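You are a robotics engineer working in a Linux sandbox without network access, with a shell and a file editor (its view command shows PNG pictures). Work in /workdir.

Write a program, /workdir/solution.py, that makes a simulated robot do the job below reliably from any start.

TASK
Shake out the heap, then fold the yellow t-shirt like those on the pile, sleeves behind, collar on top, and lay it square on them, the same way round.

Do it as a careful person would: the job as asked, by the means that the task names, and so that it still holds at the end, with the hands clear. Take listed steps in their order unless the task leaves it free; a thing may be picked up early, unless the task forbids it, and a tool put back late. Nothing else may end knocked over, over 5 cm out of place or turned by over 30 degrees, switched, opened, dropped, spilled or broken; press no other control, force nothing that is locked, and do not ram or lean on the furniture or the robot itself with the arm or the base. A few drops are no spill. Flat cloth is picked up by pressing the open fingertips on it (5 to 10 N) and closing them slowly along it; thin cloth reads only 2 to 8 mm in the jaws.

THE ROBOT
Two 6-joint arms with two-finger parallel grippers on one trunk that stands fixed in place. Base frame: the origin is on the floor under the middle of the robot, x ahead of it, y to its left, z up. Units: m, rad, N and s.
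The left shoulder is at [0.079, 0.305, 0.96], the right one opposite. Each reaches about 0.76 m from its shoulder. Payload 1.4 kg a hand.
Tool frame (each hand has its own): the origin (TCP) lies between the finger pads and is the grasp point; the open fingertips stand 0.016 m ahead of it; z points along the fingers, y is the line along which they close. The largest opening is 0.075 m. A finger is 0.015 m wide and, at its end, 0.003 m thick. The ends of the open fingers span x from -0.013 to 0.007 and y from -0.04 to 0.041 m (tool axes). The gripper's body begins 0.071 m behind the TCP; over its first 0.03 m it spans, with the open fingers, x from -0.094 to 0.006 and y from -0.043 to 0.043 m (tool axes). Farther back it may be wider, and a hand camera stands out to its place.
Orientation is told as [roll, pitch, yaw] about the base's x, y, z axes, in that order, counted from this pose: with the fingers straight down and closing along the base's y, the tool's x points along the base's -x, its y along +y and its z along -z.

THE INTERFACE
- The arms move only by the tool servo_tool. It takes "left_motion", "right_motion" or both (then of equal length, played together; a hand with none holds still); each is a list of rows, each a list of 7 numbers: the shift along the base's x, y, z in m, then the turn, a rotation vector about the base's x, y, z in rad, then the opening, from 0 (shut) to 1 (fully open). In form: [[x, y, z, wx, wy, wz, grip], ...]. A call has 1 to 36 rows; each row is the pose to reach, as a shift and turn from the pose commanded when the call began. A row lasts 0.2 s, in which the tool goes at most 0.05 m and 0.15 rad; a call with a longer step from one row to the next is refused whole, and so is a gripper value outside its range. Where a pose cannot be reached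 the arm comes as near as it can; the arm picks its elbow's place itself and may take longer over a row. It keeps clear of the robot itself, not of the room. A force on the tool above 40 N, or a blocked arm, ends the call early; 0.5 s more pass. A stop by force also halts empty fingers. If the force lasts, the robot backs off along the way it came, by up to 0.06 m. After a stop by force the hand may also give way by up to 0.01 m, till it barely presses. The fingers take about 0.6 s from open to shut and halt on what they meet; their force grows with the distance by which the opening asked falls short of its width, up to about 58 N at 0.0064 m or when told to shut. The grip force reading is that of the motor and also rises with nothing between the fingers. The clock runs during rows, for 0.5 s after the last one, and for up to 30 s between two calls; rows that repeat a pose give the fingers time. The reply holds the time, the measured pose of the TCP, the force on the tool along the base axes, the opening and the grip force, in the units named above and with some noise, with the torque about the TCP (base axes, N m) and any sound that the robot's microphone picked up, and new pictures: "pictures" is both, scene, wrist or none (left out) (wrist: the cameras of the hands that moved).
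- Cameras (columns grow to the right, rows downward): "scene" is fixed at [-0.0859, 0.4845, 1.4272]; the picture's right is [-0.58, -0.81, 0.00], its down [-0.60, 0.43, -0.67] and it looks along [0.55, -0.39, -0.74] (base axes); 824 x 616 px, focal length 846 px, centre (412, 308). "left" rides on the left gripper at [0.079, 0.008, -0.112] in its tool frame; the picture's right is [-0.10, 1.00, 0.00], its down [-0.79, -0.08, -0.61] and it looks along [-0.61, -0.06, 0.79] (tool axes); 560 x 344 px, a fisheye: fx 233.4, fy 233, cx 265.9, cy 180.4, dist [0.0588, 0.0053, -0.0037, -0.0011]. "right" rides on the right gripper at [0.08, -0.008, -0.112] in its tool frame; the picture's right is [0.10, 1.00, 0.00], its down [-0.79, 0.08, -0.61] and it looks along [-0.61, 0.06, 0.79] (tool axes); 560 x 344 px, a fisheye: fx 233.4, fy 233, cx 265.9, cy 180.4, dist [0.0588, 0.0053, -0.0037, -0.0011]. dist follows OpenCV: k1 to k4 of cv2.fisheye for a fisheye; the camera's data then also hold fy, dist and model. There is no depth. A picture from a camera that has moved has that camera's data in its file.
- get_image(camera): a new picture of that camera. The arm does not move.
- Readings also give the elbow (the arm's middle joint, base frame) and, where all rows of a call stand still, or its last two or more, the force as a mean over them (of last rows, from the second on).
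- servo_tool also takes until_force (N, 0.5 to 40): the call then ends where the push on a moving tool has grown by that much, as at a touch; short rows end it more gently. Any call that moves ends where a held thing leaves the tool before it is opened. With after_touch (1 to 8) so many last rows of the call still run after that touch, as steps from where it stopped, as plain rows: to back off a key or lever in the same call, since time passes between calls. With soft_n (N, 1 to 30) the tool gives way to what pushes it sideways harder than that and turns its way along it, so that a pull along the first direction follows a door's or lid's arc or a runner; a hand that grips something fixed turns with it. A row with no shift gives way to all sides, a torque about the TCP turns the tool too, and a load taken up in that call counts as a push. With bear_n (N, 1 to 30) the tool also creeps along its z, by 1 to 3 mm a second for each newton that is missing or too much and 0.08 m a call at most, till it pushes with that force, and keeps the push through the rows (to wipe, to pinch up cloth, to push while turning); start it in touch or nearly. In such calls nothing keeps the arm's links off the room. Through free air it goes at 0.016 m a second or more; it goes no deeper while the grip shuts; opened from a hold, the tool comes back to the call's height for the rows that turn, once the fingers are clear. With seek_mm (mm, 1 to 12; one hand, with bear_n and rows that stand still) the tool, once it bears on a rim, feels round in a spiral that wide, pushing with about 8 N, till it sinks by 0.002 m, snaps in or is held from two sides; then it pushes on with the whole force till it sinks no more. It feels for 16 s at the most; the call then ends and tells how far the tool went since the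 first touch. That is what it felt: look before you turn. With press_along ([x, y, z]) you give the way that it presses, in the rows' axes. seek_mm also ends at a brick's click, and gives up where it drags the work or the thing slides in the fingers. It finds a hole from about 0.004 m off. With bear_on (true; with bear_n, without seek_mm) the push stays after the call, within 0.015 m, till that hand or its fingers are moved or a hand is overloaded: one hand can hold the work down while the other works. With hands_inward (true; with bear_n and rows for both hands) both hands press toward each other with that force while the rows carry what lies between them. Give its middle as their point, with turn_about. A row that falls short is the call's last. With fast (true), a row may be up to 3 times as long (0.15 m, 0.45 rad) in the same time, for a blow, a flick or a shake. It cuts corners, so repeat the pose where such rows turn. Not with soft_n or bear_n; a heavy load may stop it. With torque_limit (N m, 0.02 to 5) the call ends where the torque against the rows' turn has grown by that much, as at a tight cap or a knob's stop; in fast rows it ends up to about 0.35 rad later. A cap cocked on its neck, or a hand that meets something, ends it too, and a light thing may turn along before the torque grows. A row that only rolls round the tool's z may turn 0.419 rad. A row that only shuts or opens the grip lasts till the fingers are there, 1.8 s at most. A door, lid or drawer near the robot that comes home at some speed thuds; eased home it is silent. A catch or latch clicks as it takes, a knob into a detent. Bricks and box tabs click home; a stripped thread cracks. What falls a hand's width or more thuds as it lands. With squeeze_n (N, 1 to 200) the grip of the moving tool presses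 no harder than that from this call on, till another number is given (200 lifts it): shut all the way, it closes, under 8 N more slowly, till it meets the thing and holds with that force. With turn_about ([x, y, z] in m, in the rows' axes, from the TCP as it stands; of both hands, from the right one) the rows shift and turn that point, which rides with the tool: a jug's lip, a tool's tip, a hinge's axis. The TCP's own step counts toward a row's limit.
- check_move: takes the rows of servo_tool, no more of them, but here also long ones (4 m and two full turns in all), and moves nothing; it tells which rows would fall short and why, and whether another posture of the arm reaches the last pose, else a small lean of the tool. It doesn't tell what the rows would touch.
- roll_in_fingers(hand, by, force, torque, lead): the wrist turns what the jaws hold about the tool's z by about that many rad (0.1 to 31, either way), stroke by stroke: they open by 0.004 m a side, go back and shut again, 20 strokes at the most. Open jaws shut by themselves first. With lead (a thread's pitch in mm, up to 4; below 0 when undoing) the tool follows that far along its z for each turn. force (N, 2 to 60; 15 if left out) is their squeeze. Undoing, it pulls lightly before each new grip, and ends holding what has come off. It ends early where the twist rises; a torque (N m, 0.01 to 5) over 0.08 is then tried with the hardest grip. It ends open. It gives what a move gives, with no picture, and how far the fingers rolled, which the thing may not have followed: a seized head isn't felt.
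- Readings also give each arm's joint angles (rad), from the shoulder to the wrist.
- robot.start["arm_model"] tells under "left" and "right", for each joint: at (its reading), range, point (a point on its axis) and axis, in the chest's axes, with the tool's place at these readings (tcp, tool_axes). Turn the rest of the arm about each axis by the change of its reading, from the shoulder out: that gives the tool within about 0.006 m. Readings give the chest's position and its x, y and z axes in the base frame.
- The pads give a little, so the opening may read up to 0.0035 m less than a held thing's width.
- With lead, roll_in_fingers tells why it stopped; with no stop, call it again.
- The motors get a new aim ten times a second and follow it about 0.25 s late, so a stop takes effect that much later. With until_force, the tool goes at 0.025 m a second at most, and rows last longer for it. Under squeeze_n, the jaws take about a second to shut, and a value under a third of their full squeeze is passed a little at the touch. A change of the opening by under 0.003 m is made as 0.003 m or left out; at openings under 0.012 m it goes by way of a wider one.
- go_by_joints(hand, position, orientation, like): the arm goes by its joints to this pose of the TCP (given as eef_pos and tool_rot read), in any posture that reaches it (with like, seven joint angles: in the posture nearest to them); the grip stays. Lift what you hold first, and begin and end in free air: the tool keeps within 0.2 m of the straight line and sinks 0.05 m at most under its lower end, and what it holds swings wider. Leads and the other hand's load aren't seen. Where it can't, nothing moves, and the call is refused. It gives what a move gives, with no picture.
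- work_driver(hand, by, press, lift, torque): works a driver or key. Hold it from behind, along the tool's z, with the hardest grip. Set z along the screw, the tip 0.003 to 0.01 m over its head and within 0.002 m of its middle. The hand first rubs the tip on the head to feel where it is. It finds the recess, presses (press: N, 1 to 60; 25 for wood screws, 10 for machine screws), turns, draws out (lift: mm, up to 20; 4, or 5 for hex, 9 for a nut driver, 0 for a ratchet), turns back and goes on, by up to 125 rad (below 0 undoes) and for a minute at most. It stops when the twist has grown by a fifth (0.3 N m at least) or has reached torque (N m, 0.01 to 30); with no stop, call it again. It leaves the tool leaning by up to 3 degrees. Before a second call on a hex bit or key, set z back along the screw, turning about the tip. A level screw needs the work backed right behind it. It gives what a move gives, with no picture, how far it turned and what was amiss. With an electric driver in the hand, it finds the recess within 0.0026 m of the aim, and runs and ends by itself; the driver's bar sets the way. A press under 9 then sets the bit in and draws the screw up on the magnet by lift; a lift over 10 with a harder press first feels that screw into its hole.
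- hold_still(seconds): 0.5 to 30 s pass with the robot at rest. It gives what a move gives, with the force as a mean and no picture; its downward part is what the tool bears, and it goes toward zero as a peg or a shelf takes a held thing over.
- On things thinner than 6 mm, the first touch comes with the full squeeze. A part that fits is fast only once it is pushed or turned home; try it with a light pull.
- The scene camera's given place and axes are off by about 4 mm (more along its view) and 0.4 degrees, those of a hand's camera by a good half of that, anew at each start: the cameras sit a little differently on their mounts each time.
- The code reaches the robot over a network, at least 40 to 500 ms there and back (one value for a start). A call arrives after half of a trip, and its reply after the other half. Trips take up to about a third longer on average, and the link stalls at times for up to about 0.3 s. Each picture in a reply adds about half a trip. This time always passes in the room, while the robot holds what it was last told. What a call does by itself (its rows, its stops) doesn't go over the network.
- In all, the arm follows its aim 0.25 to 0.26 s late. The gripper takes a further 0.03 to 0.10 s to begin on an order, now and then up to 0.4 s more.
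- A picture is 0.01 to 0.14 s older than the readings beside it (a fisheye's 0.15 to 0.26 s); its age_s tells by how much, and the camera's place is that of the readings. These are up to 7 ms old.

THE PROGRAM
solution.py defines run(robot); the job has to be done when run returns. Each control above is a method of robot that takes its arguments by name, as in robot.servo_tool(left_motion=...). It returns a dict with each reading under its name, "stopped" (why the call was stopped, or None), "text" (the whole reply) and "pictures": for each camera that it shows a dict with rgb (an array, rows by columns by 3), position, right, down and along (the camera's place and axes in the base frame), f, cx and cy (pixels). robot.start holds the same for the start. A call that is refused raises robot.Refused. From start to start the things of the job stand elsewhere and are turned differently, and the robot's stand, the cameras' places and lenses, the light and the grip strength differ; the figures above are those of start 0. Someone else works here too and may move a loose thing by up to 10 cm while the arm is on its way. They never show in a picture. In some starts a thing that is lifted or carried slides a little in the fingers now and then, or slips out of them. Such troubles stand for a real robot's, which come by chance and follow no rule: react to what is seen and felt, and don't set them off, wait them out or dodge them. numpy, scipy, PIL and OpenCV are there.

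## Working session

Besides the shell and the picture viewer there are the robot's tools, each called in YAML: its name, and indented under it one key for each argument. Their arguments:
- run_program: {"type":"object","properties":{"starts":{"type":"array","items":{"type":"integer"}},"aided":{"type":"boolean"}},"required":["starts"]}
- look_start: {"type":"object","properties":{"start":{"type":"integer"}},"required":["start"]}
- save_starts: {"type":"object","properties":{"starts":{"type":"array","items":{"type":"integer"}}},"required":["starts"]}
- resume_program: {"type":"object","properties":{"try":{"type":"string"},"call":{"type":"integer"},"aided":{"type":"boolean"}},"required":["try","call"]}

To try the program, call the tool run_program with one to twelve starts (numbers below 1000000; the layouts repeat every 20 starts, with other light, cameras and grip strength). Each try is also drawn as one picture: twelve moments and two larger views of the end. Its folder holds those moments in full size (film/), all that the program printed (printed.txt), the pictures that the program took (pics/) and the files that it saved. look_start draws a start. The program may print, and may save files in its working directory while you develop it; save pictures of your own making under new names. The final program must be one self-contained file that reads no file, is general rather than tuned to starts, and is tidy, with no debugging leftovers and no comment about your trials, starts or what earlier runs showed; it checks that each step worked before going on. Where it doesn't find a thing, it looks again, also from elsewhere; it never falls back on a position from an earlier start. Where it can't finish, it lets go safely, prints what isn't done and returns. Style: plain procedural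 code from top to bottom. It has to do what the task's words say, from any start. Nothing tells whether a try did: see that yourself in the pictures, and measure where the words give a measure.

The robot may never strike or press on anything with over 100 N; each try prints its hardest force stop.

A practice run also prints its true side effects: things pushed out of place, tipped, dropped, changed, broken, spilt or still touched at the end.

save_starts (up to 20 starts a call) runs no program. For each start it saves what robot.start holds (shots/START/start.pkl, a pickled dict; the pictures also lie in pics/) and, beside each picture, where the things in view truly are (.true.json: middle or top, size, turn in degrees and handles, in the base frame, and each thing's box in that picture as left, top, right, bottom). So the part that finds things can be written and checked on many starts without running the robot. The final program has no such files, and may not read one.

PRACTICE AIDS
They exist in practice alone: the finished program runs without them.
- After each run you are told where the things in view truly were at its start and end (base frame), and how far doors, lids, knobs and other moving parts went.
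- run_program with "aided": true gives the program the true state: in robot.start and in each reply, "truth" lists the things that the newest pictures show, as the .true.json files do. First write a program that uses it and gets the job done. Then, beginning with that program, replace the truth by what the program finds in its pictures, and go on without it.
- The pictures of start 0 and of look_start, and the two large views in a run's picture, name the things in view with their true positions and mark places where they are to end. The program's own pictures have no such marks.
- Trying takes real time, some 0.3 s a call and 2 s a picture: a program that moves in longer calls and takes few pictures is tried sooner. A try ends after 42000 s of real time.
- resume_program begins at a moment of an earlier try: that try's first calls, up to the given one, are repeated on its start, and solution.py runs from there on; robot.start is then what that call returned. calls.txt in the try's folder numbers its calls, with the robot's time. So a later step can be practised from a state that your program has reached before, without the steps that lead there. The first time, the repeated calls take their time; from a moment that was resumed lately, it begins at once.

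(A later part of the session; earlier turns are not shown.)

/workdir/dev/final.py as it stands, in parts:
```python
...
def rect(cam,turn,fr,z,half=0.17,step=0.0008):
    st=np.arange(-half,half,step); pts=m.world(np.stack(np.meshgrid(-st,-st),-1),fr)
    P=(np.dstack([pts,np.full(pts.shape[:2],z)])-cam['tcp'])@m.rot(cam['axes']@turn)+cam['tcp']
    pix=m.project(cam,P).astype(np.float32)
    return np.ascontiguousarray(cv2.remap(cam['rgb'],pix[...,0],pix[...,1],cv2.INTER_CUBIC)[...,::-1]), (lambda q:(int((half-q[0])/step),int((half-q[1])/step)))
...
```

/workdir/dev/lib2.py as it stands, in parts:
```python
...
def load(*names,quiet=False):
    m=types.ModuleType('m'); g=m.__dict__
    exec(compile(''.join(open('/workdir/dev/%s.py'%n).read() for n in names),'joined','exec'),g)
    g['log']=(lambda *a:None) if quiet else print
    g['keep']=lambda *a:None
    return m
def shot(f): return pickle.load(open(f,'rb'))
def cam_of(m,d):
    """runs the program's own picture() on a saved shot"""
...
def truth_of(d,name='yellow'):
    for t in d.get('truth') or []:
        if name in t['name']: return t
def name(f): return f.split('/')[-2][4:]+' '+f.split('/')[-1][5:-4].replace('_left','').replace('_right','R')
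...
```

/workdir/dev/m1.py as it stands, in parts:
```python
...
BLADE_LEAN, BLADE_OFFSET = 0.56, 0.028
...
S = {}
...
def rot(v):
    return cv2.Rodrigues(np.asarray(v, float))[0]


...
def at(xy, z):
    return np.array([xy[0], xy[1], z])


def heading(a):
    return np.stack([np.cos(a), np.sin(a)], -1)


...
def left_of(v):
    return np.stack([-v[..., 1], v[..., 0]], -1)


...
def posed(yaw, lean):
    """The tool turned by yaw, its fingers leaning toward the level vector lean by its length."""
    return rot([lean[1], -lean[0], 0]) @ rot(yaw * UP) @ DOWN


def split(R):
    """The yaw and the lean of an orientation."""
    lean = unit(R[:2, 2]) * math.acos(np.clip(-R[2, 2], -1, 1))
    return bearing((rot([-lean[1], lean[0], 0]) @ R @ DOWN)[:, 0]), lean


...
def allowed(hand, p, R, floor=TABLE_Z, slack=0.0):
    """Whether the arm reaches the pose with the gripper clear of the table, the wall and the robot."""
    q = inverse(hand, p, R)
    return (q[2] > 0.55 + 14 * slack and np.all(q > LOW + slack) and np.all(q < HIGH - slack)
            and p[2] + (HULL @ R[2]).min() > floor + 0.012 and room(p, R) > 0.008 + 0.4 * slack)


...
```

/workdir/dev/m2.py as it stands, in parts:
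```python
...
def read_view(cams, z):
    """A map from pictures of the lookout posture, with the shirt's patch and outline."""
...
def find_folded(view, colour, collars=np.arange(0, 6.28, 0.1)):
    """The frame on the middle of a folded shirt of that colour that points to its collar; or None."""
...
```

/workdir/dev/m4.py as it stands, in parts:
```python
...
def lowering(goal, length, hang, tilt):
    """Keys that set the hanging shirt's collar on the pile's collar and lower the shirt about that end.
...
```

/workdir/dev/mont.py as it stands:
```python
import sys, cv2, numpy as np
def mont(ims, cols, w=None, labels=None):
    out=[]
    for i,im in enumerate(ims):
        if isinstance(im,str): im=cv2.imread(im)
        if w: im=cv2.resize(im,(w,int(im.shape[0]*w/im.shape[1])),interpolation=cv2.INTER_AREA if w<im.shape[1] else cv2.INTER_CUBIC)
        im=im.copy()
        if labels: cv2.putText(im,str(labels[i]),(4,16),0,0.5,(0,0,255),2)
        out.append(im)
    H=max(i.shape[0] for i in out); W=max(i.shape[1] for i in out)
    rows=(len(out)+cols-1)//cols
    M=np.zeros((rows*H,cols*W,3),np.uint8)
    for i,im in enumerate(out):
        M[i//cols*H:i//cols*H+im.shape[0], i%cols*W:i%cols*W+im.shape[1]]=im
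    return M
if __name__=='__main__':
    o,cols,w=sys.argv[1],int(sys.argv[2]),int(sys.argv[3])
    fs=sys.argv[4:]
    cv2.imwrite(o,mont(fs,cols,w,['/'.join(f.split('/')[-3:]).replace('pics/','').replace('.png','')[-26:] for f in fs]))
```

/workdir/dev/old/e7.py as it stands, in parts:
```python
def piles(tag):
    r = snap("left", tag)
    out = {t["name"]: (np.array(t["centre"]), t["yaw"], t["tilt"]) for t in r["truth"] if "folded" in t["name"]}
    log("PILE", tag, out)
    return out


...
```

View /workdir/view/a.png

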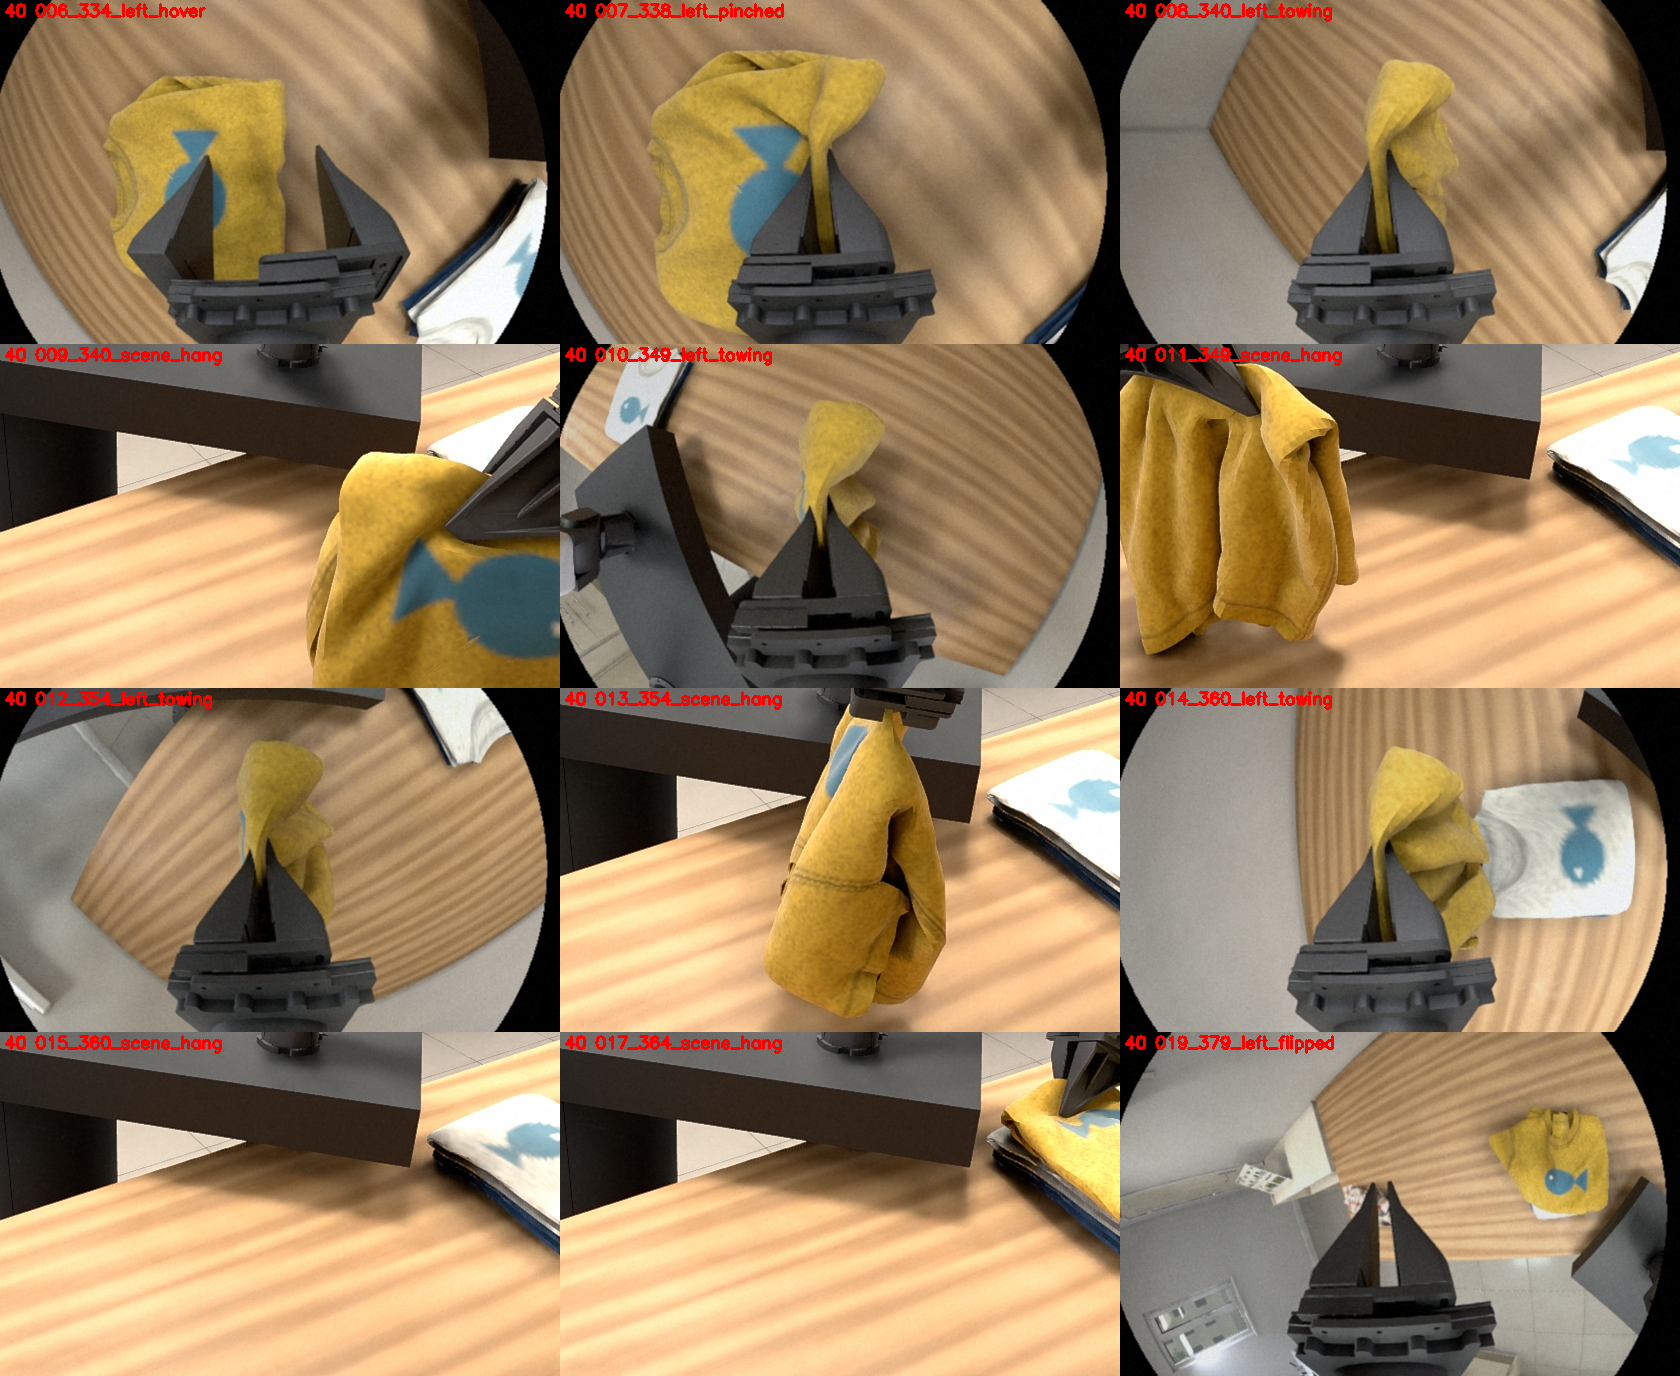

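```bash
cd /workdir; for r in 042_start44 042_start50 042_start55 042_start57 042_start58 043_start65 043_start66 043_start67 043_start73 043_start79 043_start82; do echo -n "$r "; awk '/MOVE lay/{f=1} f&&/^  t=.* left /{for(i=1;i<=NF;i++) if($i=="open") printf "%s ",$(i+1)} /SNAP.*released/{if(f)exit}' runs/$r/log.txt; grep -m1 "^PILE" runs/$r/log.txt | sed 's/.*close//' | cut -c1-60; done; cat /tmp/t44.py | head -40; python3 /tmp/t44.py 2>&1 | tail -14
```

```text
042_start44 0.0706 0.0703 0.0086 0.0084 0.0082 0.0082 0.0252  (array([0.097, 0.588]), array([0.387, 0.922])) 0.67906183 t
042_start50 0.0698 0.0696 0.0079 0.0078 0.0076 0.0076 0.0246  (array([0.07 , 0.551]), array([0.649, 0.761])) 0.76138467 t
042_start55 0.0702 0.07 0.009 0.0085 0.0082 0.0082 0.0252  (array([0.049, 0.647]), array([0.477, 0.879])) 0.8133905 tr
042_start57 0.0698 0.0698 0.0087 0.0081 0.0077 0.0077 0.0248  (array([0.052, 0.571]), array([0.414, 0.91 ])) 0.75514436 t
042_start58 0.0701 0.0701 0.0083 0.0079 0.0078 0.0078 0.0248  (array([0.004, 0.625]), array([0.518, 0.855])) 0.60341895 t
043_start65 0.0699 0.0699 0.0083 0.0077 0.0075 0.0075 0.0244  (array([-0.038,  0.637]), array([0.825, 0.565])) 0.6184939 
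043_start66 0.0699 0.0696 0.0089 0.0078 0.0067 0.0067 0.0248  (array([0.032, 0.628]), array([0.406, 0.914])) 0.80042255 t
043_start67 0.0701 0.07 0.07 0.0701 0.0082 0.0079 0.0078 0.0078 0.0248  (array([0.071, 0.625]), array([0.845, 0.535])) 0.5539198 tr
043_start73 0.0699 0.0699 0.0696 0.0078 0.0074 0.007 0.007 0.0252  (array([0.001, 0.681]), array([0.798, 0.603])) 0.70237166 t
043_start79 0.0697 0.0696 0.0084 0.0077 0.0077 0.0077 0.0247  (array([0.03 , 0.557]), array([0.969, 0.245])) 0.6252953 tr
043_start82 0.0696 0.0696 0.0083 0.0076 0.0073 0.0076 0.0254  (array([0.02 , 0.562]), array([0.736, 0.677])) 0.6841227 tr
import sys; sys.path.insert(0,'/workdir/dev')
from lib2 import *
import final
m=final.m; ims=[];names=[]
np.set_printoptions(precision=1,suppress=True,linewidth=200,sign=' ')
def edge(mask,fr,along,side):
    us=np.arange(-0.16,0.16,0.001); v=m.sample(mask,m.world(np.stack(np.meshgrid(us,np.linspace(along-0.01,along+0.01,5)),-1),fr)).mean(0)>0.5
    return (us[v].max() if side>0 else us[v].min()) if v.any() else np.nan
def edge2(mask,fr,u,side):
    ws=np.arange(-0.18,0.18,0.001); v=m.sample(mask,m.world(np.stack(np.meshgrid(np.linspace(u-0.01,u+0.01,5),ws),-1),fr)).mean(1)>0.5
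    return (ws[v].max() if side>0 else ws[v].min()) if v.any() else np.nan
for r in sorted(glob.glob('runs/04[23]_*'))+['runs/040_start40','runs/041_start40']:
  pile=close=None; tows=[]
  for f in sorted(glob.glob(r+'/shot_*_left_*.pkl')):
    tag=f[:-4].split('_')[-1]
    if tag not in('pile','pileclose','towing','pinched','flipped','released'): continue
    d=shot(f); cam=cam_of(m,d); p,R=d['pose']
    if tag=='pile': pile=m.find_folded(m.read_view([cam],m.PILE_Z-0.01),'pale') or pile
    elif tag=='pileclose':
        c=m.colours(m.from_above(cam,m.PILE_Z-0.008)); close=m.fit_folded((c['pale']|c['blue'])*1.0-c['wood'],[pile],0.04)[1]
        wr=[edge(c['pale'],close,a,-1) for a in (0.06,-0.06)]
    elif tag=='pinched': tows=[]
    elif tag=='towing': tows.append((cam,p,R,d))
    elif tag=='flipped' and m.azimuth('left',p)>1.0 and len(tows)==3 and tows[1][1][2]>0.9:
        v=m.read_view([cam],0.797)
        fin=[(edge(v['patch'],pile,a,1),edge(v['patch'],pile,a,-1)) for a in (0.06,-0.06)]
        lean=[-(m.split(t[2])[1]@m.left_of(close[1])) for t in tows[1:]]
        tilt=[np.arcsin((t[2]@[-np.cos(0.56),0,-np.sin(0.56)])[2]) for t in tows]
        c=m.colours(m.from_above(tows[2][0],0.795)); ym=m.largest(c['yellow']|c['blue'])[1]
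        hr=[edge(ym,close,a,-1) for a in (0.06,-0.04)]
        tip=m.local((tows[2][1]+0.016*tows[2][2][:,2])[:2],close)
        print(r[5:],'collar %.2f'%m.bearing(pile[1]),'tilt',np.array(tilt)*100,'| final L',np.array([x[0] for x in fin])*100-9.25,'R',np.array([x[1] for x in fin])*100+9.25,'front/back',np.array([edge2(v['patch'],pile,0,1)-0.1,edge2(v['patch'],pile,0,-1)+0.108])*100,'| held R',np.array(hr)*100+9.25,'white R',np.array(wr)*100+9.25,'tip',tip*100)
        tows=[]
042_start44 collar 1.17 tilt [ 0.8  0.5 -1.5] | final L [-0.4 -0.2] R [-0.6  1.3] front/back [ 2.2 -1.1] | held R [ 1.  -0.1] white R [ 0.7 -0.2] tip [-2.9 -6.9]
042_start50 collar 0.87 tilt [ 0.7  1.4 -1.2] | final L [ 0.1  0.3] R [ 0.3  2.8] front/back [ 2.7  2.3] | held R [ 0.7  2.6] white R [-0. -0.] tip [-2.1 -5.4]
042_start55 collar 1.07 tilt [ 0.6  1.2 -1.6] | final L [ 0.5 -0.6] R [-2.1  0.5] front/back [ 2.2  0.8] | held R [-0.1  1.1] white R [-0.1  0.1] tip [-3.1 -6.3]
042_start57 collar 1.14 tilt [ 0.5  1.1 -1.4] | final L [ 1.1  0.3] R [ 1.   1.8] front/back [ 2.2  2.3] | held R [ 2.1  2.2] white R [ 0.3  0.1] tip [-2.5 -5.3]
042_start58 collar 1.03 tilt [ 0.7  2.3 -0.8] | final L [ 1.8  0.5] R [ 0.8  1.8] front/back [ 1.1  0.5] | held R [ 0.5  1.3] white R [-0.   0.4] tip [-2.9 -6.6]
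043_start65 collar 0.60 tilt [  0.3  31.7   4. ] | final L [ 2.9  1.9] R [ 4.7  4. ] front/back [ 2.9  0.1] | held R [ 3.2  2.8] white R [-0.4  0.5] tip [-2.7 -6.5]
043_start66 collar 1.15 tilt [ 0.8  1.8 -1.9] | final L [ 1.2  0.9] R [-0.7 -0.1] front/back [ 2.2 -1.5] | held R [ 0.4 -0.2] white R [-0.1 -0.1] tip [-3.1 -7.5]
043_start67 collar 0.57 tilt [ 0.5 10.3 -1.1] | final L [ 1.7  1.2] R [ 1.4  2.6] front/back [ 1.   0.2] | held R [ 0.8  1.5] white R [-0. -0.] tip [-3.  -6.3]
043_start73 collar 0.65 tilt [  1.2  31.1   3.3] | final L [ 3.2  2.9] R [ 4.6  2.9] front/back [ 2.7 -0.5] | held R [ 3.1  2.1] white R [-0.4 -0.2] tip [-3.  -7.9]
043_start79 collar 0.25 tilt [ 0.5 31.4 -0.5] | final L [ 2.7  1. ] R [ 3.4  2.5] front/back [ 1.1 -1.7] | held R [ 2.3  2.1] white R [-0.4  0.5] tip [-2. -7.]
043_start79 collar 0.26 tilt [ 0.4 30.  -1.1] | final L [ 2.   1.3] R [ 2.7  2.9] front/back [ 0.8 -1.7] | held R [ 1.8  2.4] white R [-0.3  0.6] tip [-2.  -7.2]
043_start82 collar 0.74 tilt [ 0.9  8.9 -1.5] | final L [ 2.8  1.1] R [ 1.5  1.4] front/back [ 2.5 -0.7] | held R [ 1.7  0.4] white R [ 0.2 -0.1] tip [-2.4 -6.8]
```

```bash
cd /workdir; cat > /tmp/t63.py <<'EOF'
import sys; sys.path.insert(0,'/workdir/dev')
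from lib2 import *
import final
m=final.m; ims=[];names=[]
for r in ['042_start44','042_start50','042_start55','042_start57','042_start58','043_start65','043_start66','043_start67','043_start73','043_start79','043_start82']:
    fs=sorted(glob.glob('runs/'+r+'/shot_*_left_flipped.pkl'))[:3]
    for k,f in enumerate(fs):
        d=shot(f); cam=cam_of(m,d); z=0.797 if k==2 else 0.755
        v=m.read_view([cam],z); fr=m.find_folded(v,'yellow')
        im,P=final.rect(cam,d['eps'],fr,z,0.17,0.0011)
        t=truth_of(d)
        for c,col in zip(t['own_corners'],((0,0,255),(0,0,255),(255,0,0),(255,0,0))): cv2.circle(im,P(np.array(c[:2])),3,col,-1)
        ims.append(im); names.append(name(f)[5:14]+' '+f.split('_')[-3])
cv2.imwrite('/workdir/view/a.png',mont(ims,6,None,names))
EOF
sed -n '/^def rect/,/^[a-z]/p' dev/final.py; python3 /tmp/t63.py
```

```text
def rect(cam,turn,fr,z,half=0.17,step=0.0008):
    st=np.arange(-half,half,step); pts=m.world(np.stack(np.meshgrid(-st,-st),-1),fr)
    P=(np.dstack([pts,np.full(pts.shape[:2],z)])-cam['tcp'])@m.rot(cam['axes']@turn)+cam['tcp']
    pix=m.project(cam,P).astype(np.float32)
    return np.ascontiguousarray(cv2.remap(cam['rgb'],pix[...,0],pix[...,1],cv2.INTER_CUBIC)[...,::-1]), (lambda q:(int((half-q[0])/step),int((half-q[1])/step)))
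if __name__=='__main__':
```

View /workdir/view/a.png

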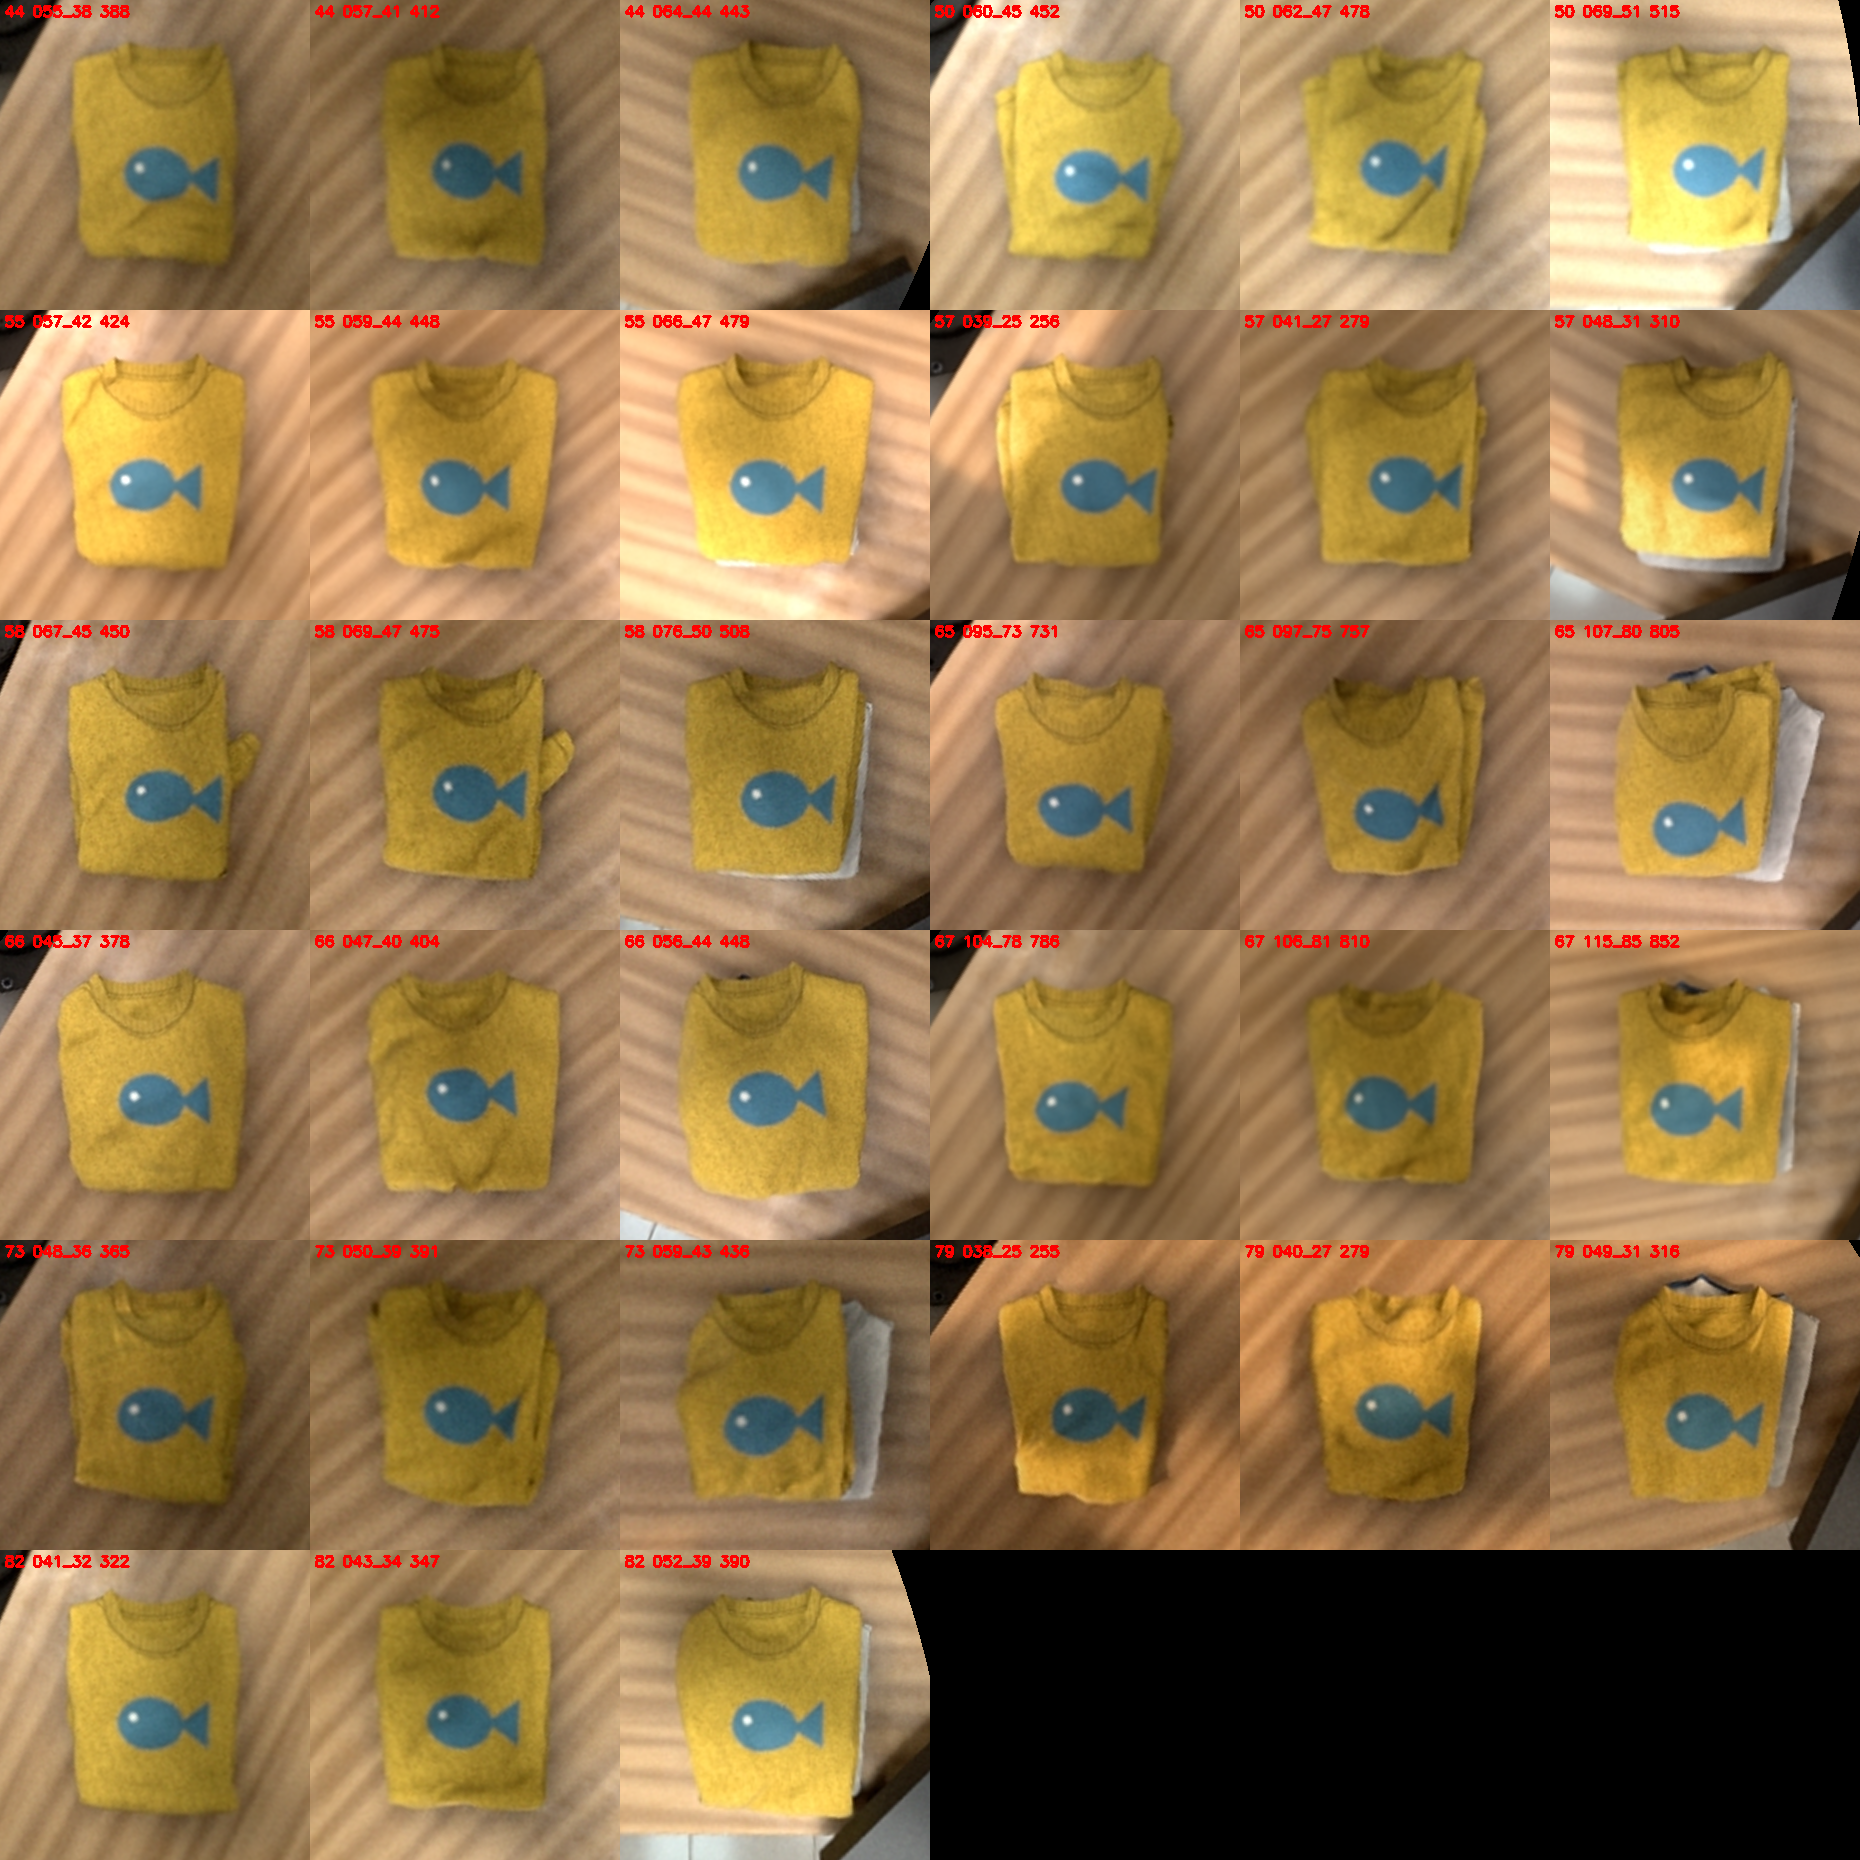

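```bash
cd /workdir; for r in 042_start44 042_start50 042_start55 042_start57 042_start58 043_start65 043_start66 043_start67 043_start73 043_start79 043_start82; do echo -n "$r "; awk '/MOVE flip/{g=1} g&&/CHECK/{f=1} f&&/^  t=.* left /{for(i=1;i<=NF;i++) if($i=="open") printf "%s(%s) ",$(i+1),$(i-1)} f&&/PINCH/{n++; if(n==2)exit}' runs/$r/log.txt | cut -c1-150; echo; done; diff dev/old/v043/m1.py dev/m1.py; diff dev/old/v043/m3.py dev/m3.py
```

```text
042_start44 0.048(2.6]) 0.048(9.8]) 0.007(14.6]) 0.0038(-2.5]) 0.0038(-2.4]) 0.0247(-3.3]) 0.0077(-0.8]) 

042_start50 0.0481(1.3]) 0.0481(12.3]) 0.0072(14.7]) 0.0034(-3.2]) 0.0032(-2.1]) 0.0252(-2.0]) 0.0084(-1.6]) 

042_start55 0.0483(1.5]) 0.0483(9.5]) 0.0034(9.9]) 0.0034(-3.9]) 0.0034(-2.0]) 0.0253(-3.5]) 0.0066(-0.7]) 

042_start57 0.048(2.4]) 0.048(8.7]) 0.0043(12.6]) 0.004(-2.9]) 0.0037(-0.1]) 0.0248(-2.6]) 0.0077(-2.5]) 

042_start58 0.0484(1.9]) 0.0483(11.9]) 0.0053(16.3]) 0.0029(-2.0]) 0.0027(-2.8]) 0.0248(-3.5]) 0.0073(-2.2]) 

043_start65 0.0484(-0.3]) 0.0482(13.2]) 0.0057(12.7]) 0.0032(-2.0]) 0.0031(-1.9]) 0.0251(-4.4]) 0.0082(4.0]) 0.0082(-5.4]) 0.0082(4.4]) 0.0082(2.0]) 

043_start66 0.0477(-0.4]) 0.0477(7.9]) 0.0041(9.9]) 0.0041(-2.4]) 0.0033(-1.9]) 0.0255(-2.5]) 0.0067(-2.8]) 0.0067(-4.2]) 0.0067(1.8]) 

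043_start67 0.0484(1.4]) 0.0484(9.6]) 0.0067(10.8]) 0.0032(-2.6]) 0.0032(-0.9]) 0.0252(-2.6]) 0.0084(-4.8]) 0.0084(-6.7]) 0.0084(1.2]) 

043_start73 0.0481(0.9]) 0.0477(12.4]) 0.003(11.8]) 0.0019(-1.0]) 0.0019(-0.3]) 0.0248(-3.7]) 0.0078(-3.9]) 0.0078(3.9]) 0.0078(0.0]) 

043_start79 0.0483(2.0]) 0.0484(11.2]) 0.0067(14.4]) 0.0033(-1.7]) 0.0032(-1.8]) 0.0252(-3.3]) 0.0083(-3.9]) 0.0083(-5.2]) 0.0083(1.6]) 

043_start82 0.0479(1.0]) 0.0479(8.5]) 0.0059(9.5]) 0.0036(-2.7]) 0.0353(-3.4]) 0.0069(1.9]) 0.0069(-4.8]) 0.0069(2.0]) 

15d14
< from scipy.optimize import least_squares
54d52
< LAUNCH = (np.array([0.35, 0.46]), np.array([1.0, 0.0]))
55a54,55
> SWING = ([0.3, 0.31, 0.962, -2.35, 0.0], [0.285, 0.335, 0.962, -1.4, 0.1], [0.3, 0.38, 0.968, -0.4, 0.3],
>          [0.3, 0.52, 0.99, 0.2, 0.4])
372,374c372,377
<     play(rows, **options)
<     if not all(map(holds, rows)):
<         raise Trouble("the shirt slipped out of the fingers")
---
>     """Plays rows with the shirt in hand, in short stretches, and checks the hold after each."""
>     count = max(map(len, rows.values()))
>     for part in np.array_split(range(count), math.ceil(count / 10)):
>         play({h: path[max(part[0] - 1, 0):part[-1] + 1] for h, path in rows.items()}, **options)
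>         if not all(map(holds, rows)):
>             raise Trouble("the shirt slipped out of the fingers")
31a32
>     stiffness = {h: 1200 * max(1, 0.42 / norm(p[:2] - BASE[h][:2])) ** 2 for h, (p, *_) in stances.items()}
33c34,35
<         high, near, deep = ((p + z * UP, R) for z in (0.032, 0.012, 0.007 * norm(R[:2, 2]) - 0.006))
---
>         depth = 0.002 + 4.8 / stiffness[h] - 0.007 * norm(R[:2, 2])
>         high, near, deep = ((p + z * UP, R) for z in (0.032, 0.012, -depth))
38c40
<         rows = {h: [(S["origin"][h][0] - np.clip(lack[h] / 1200, -0.008, 0.006) * UP, R, grips[h])]
---
>         rows = {h: [(S["origin"][h][0] - np.clip(lack[h] / stiffness[h], -0.008, 0.006) * UP, R, grips[h])]
```

```bash
cd /workdir; cat > /tmp/t64.py <<'EOF'
import sys,pickle; sys.path.insert(0,'/workdir/dev')
from lib2 import *
m=load('m1','m2','m3','m4',quiet=True); globals().update(m.__dict__)
P=list(pickle.load(open('/tmp/piles.pkl','rb')).items())
def tilt(key,extra):
    way=heading(key[3])
    for c0 in np.arange(0,0.7,0.03):
        for c1 in np.arange(0,extra+0.01,0.1):
            R=rot(at(-(key[4]+c1)*left_of(way),0))@posed(key[3]+np.pi/2,(c0-BLADE_LEAN)*left_of(way))
            if allowed('left',np.array(key[:3])-0.016*R[:,2],R,slack=0.01): return c0
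    return 9
for k,t in sorted(P,key=lambda kt:kt[1]['yaw']):
    pile=(np.array(t['centre'][:2]),heading(np.radians(t['yaw']+90))); m.S['pile']=pile
    keys=lowering(pile,0.22,0.173,0)
    print(k,int(t['yaw']+90),pile[0],[[round(float(tilt(key,e)),2) for key in keys[:4]] for e in (0.2,0.5,0.8)])
EOF
python3 /tmp/t64.py
```

```text
19 15 [0.042 0.565] [[0.21, 0.15, 0.12, 0.03], [0.21, 0.15, 0.12, 0.03], [0.21, 0.15, 0.12, 0.03]]
8 18 [0.069 0.629] [[0.24, 0.18, 0.18, 0.12], [0.18, 0.15, 0.18, 0.12], [0.18, 0.15, 0.18, 0.12]]
1 30 [0.046 0.622] [[0.15, 0.09, 0.09, 0.03], [0.09, 0.06, 0.06, 0.03], [0.09, 0.06, 0.06, 0.03]]
7 32 [0.07  0.641] [[0.15, 0.09, 0.06, 0.0], [0.03, 0.0, 0.03, 0.0], [0.03, 0.0, 0.03, 0.0]]
5 33 [-0.007  0.622] [[0.21, 0.15, 0.15, 0.09], [0.18, 0.12, 0.15, 0.09], [0.15, 0.12, 0.15, 0.09]]
13 37 [0.04  0.641] [[0.15, 0.09, 0.06, 0.0], [0.03, 0.0, 0.03, 0.0], [0.03, 0.0, 0.03, 0.0]]
12 39 [-0.026  0.585] [[0.15, 0.09, 0.09, 0.03], [0.12, 0.09, 0.09, 0.03], [0.12, 0.09, 0.09, 0.03]]
3 42 [0.    0.594] [[0.09, 0.03, 0.03, 0.0], [0.03, 0.0, 0.0, 0.0], [0.03, 0.0, 0.0, 0.0]]
2 43 [0.011 0.572] [[0.03, 0.0, 0.0, 0.0], [0.0, 0.0, 0.0, 0.0], [0.0, 0.0, 0.0, 0.0]]
11 46 [0.095 0.602] [[0.0, 0.0, 0.0, 0.0], [0.0, 0.0, 0.0, 0.0], [0.0, 0.0, 0.0, 0.0]]
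0 47 [0.078 0.584] [[0.0, 0.0, 0.0, 0.0], [0.0, 0.0, 0.0, 0.0], [0.0, 0.0, 0.0, 0.0]]
10 50 [0.048 0.572] [[0.0, 0.0, 0.0, 0.0], [0.0, 0.0, 0.0, 0.0], [0.0, 0.0, 0.0, 0.0]]
16 50 [0.066 0.591] [[0.0, 0.0, 0.0, 0.0], [0.0, 0.0, 0.0, 0.0], [0.0, 0.0, 0.0, 0.0]]
18 58 [0.032 0.614] [[0.0, 0.0, 0.0, 0.0], [0.0, 0.0, 0.0, 0.0], [0.0, 0.0, 0.0, 0.0]]
15 63 [0.031 0.655] [[0.0, 0.0, 0.0, 0.0], [0.0, 0.0, 0.0, 0.0], [0.0, 0.0, 0.0, 0.0]]
6 64 [0.026 0.636] [[0.0, 0.0, 0.0, 0.0], [0.0, 0.0, 0.0, 0.0], [0.0, 0.0, 0.0, 0.0]]
17 67 [0.049 0.563] [[0.0, 0.0, 0.0, 0.0], [0.0, 0.0, 0.0, 0.0], [0.0, 0.0, 0.0, 0.0]]
4 68 [0.089 0.601] [[0.0, 0.0, 0.0, 0.0], [0.0, 0.0, 0.0, 0.0], [0.0, 0.0, 0.0, 0.0]]
14 68 [0.045 0.658] [[0.0, 0.0, 0.0, 0.0], [0.0, 0.0, 0.0, 0.0], [0.0, 0.0, 0.0, 0.0]]
```

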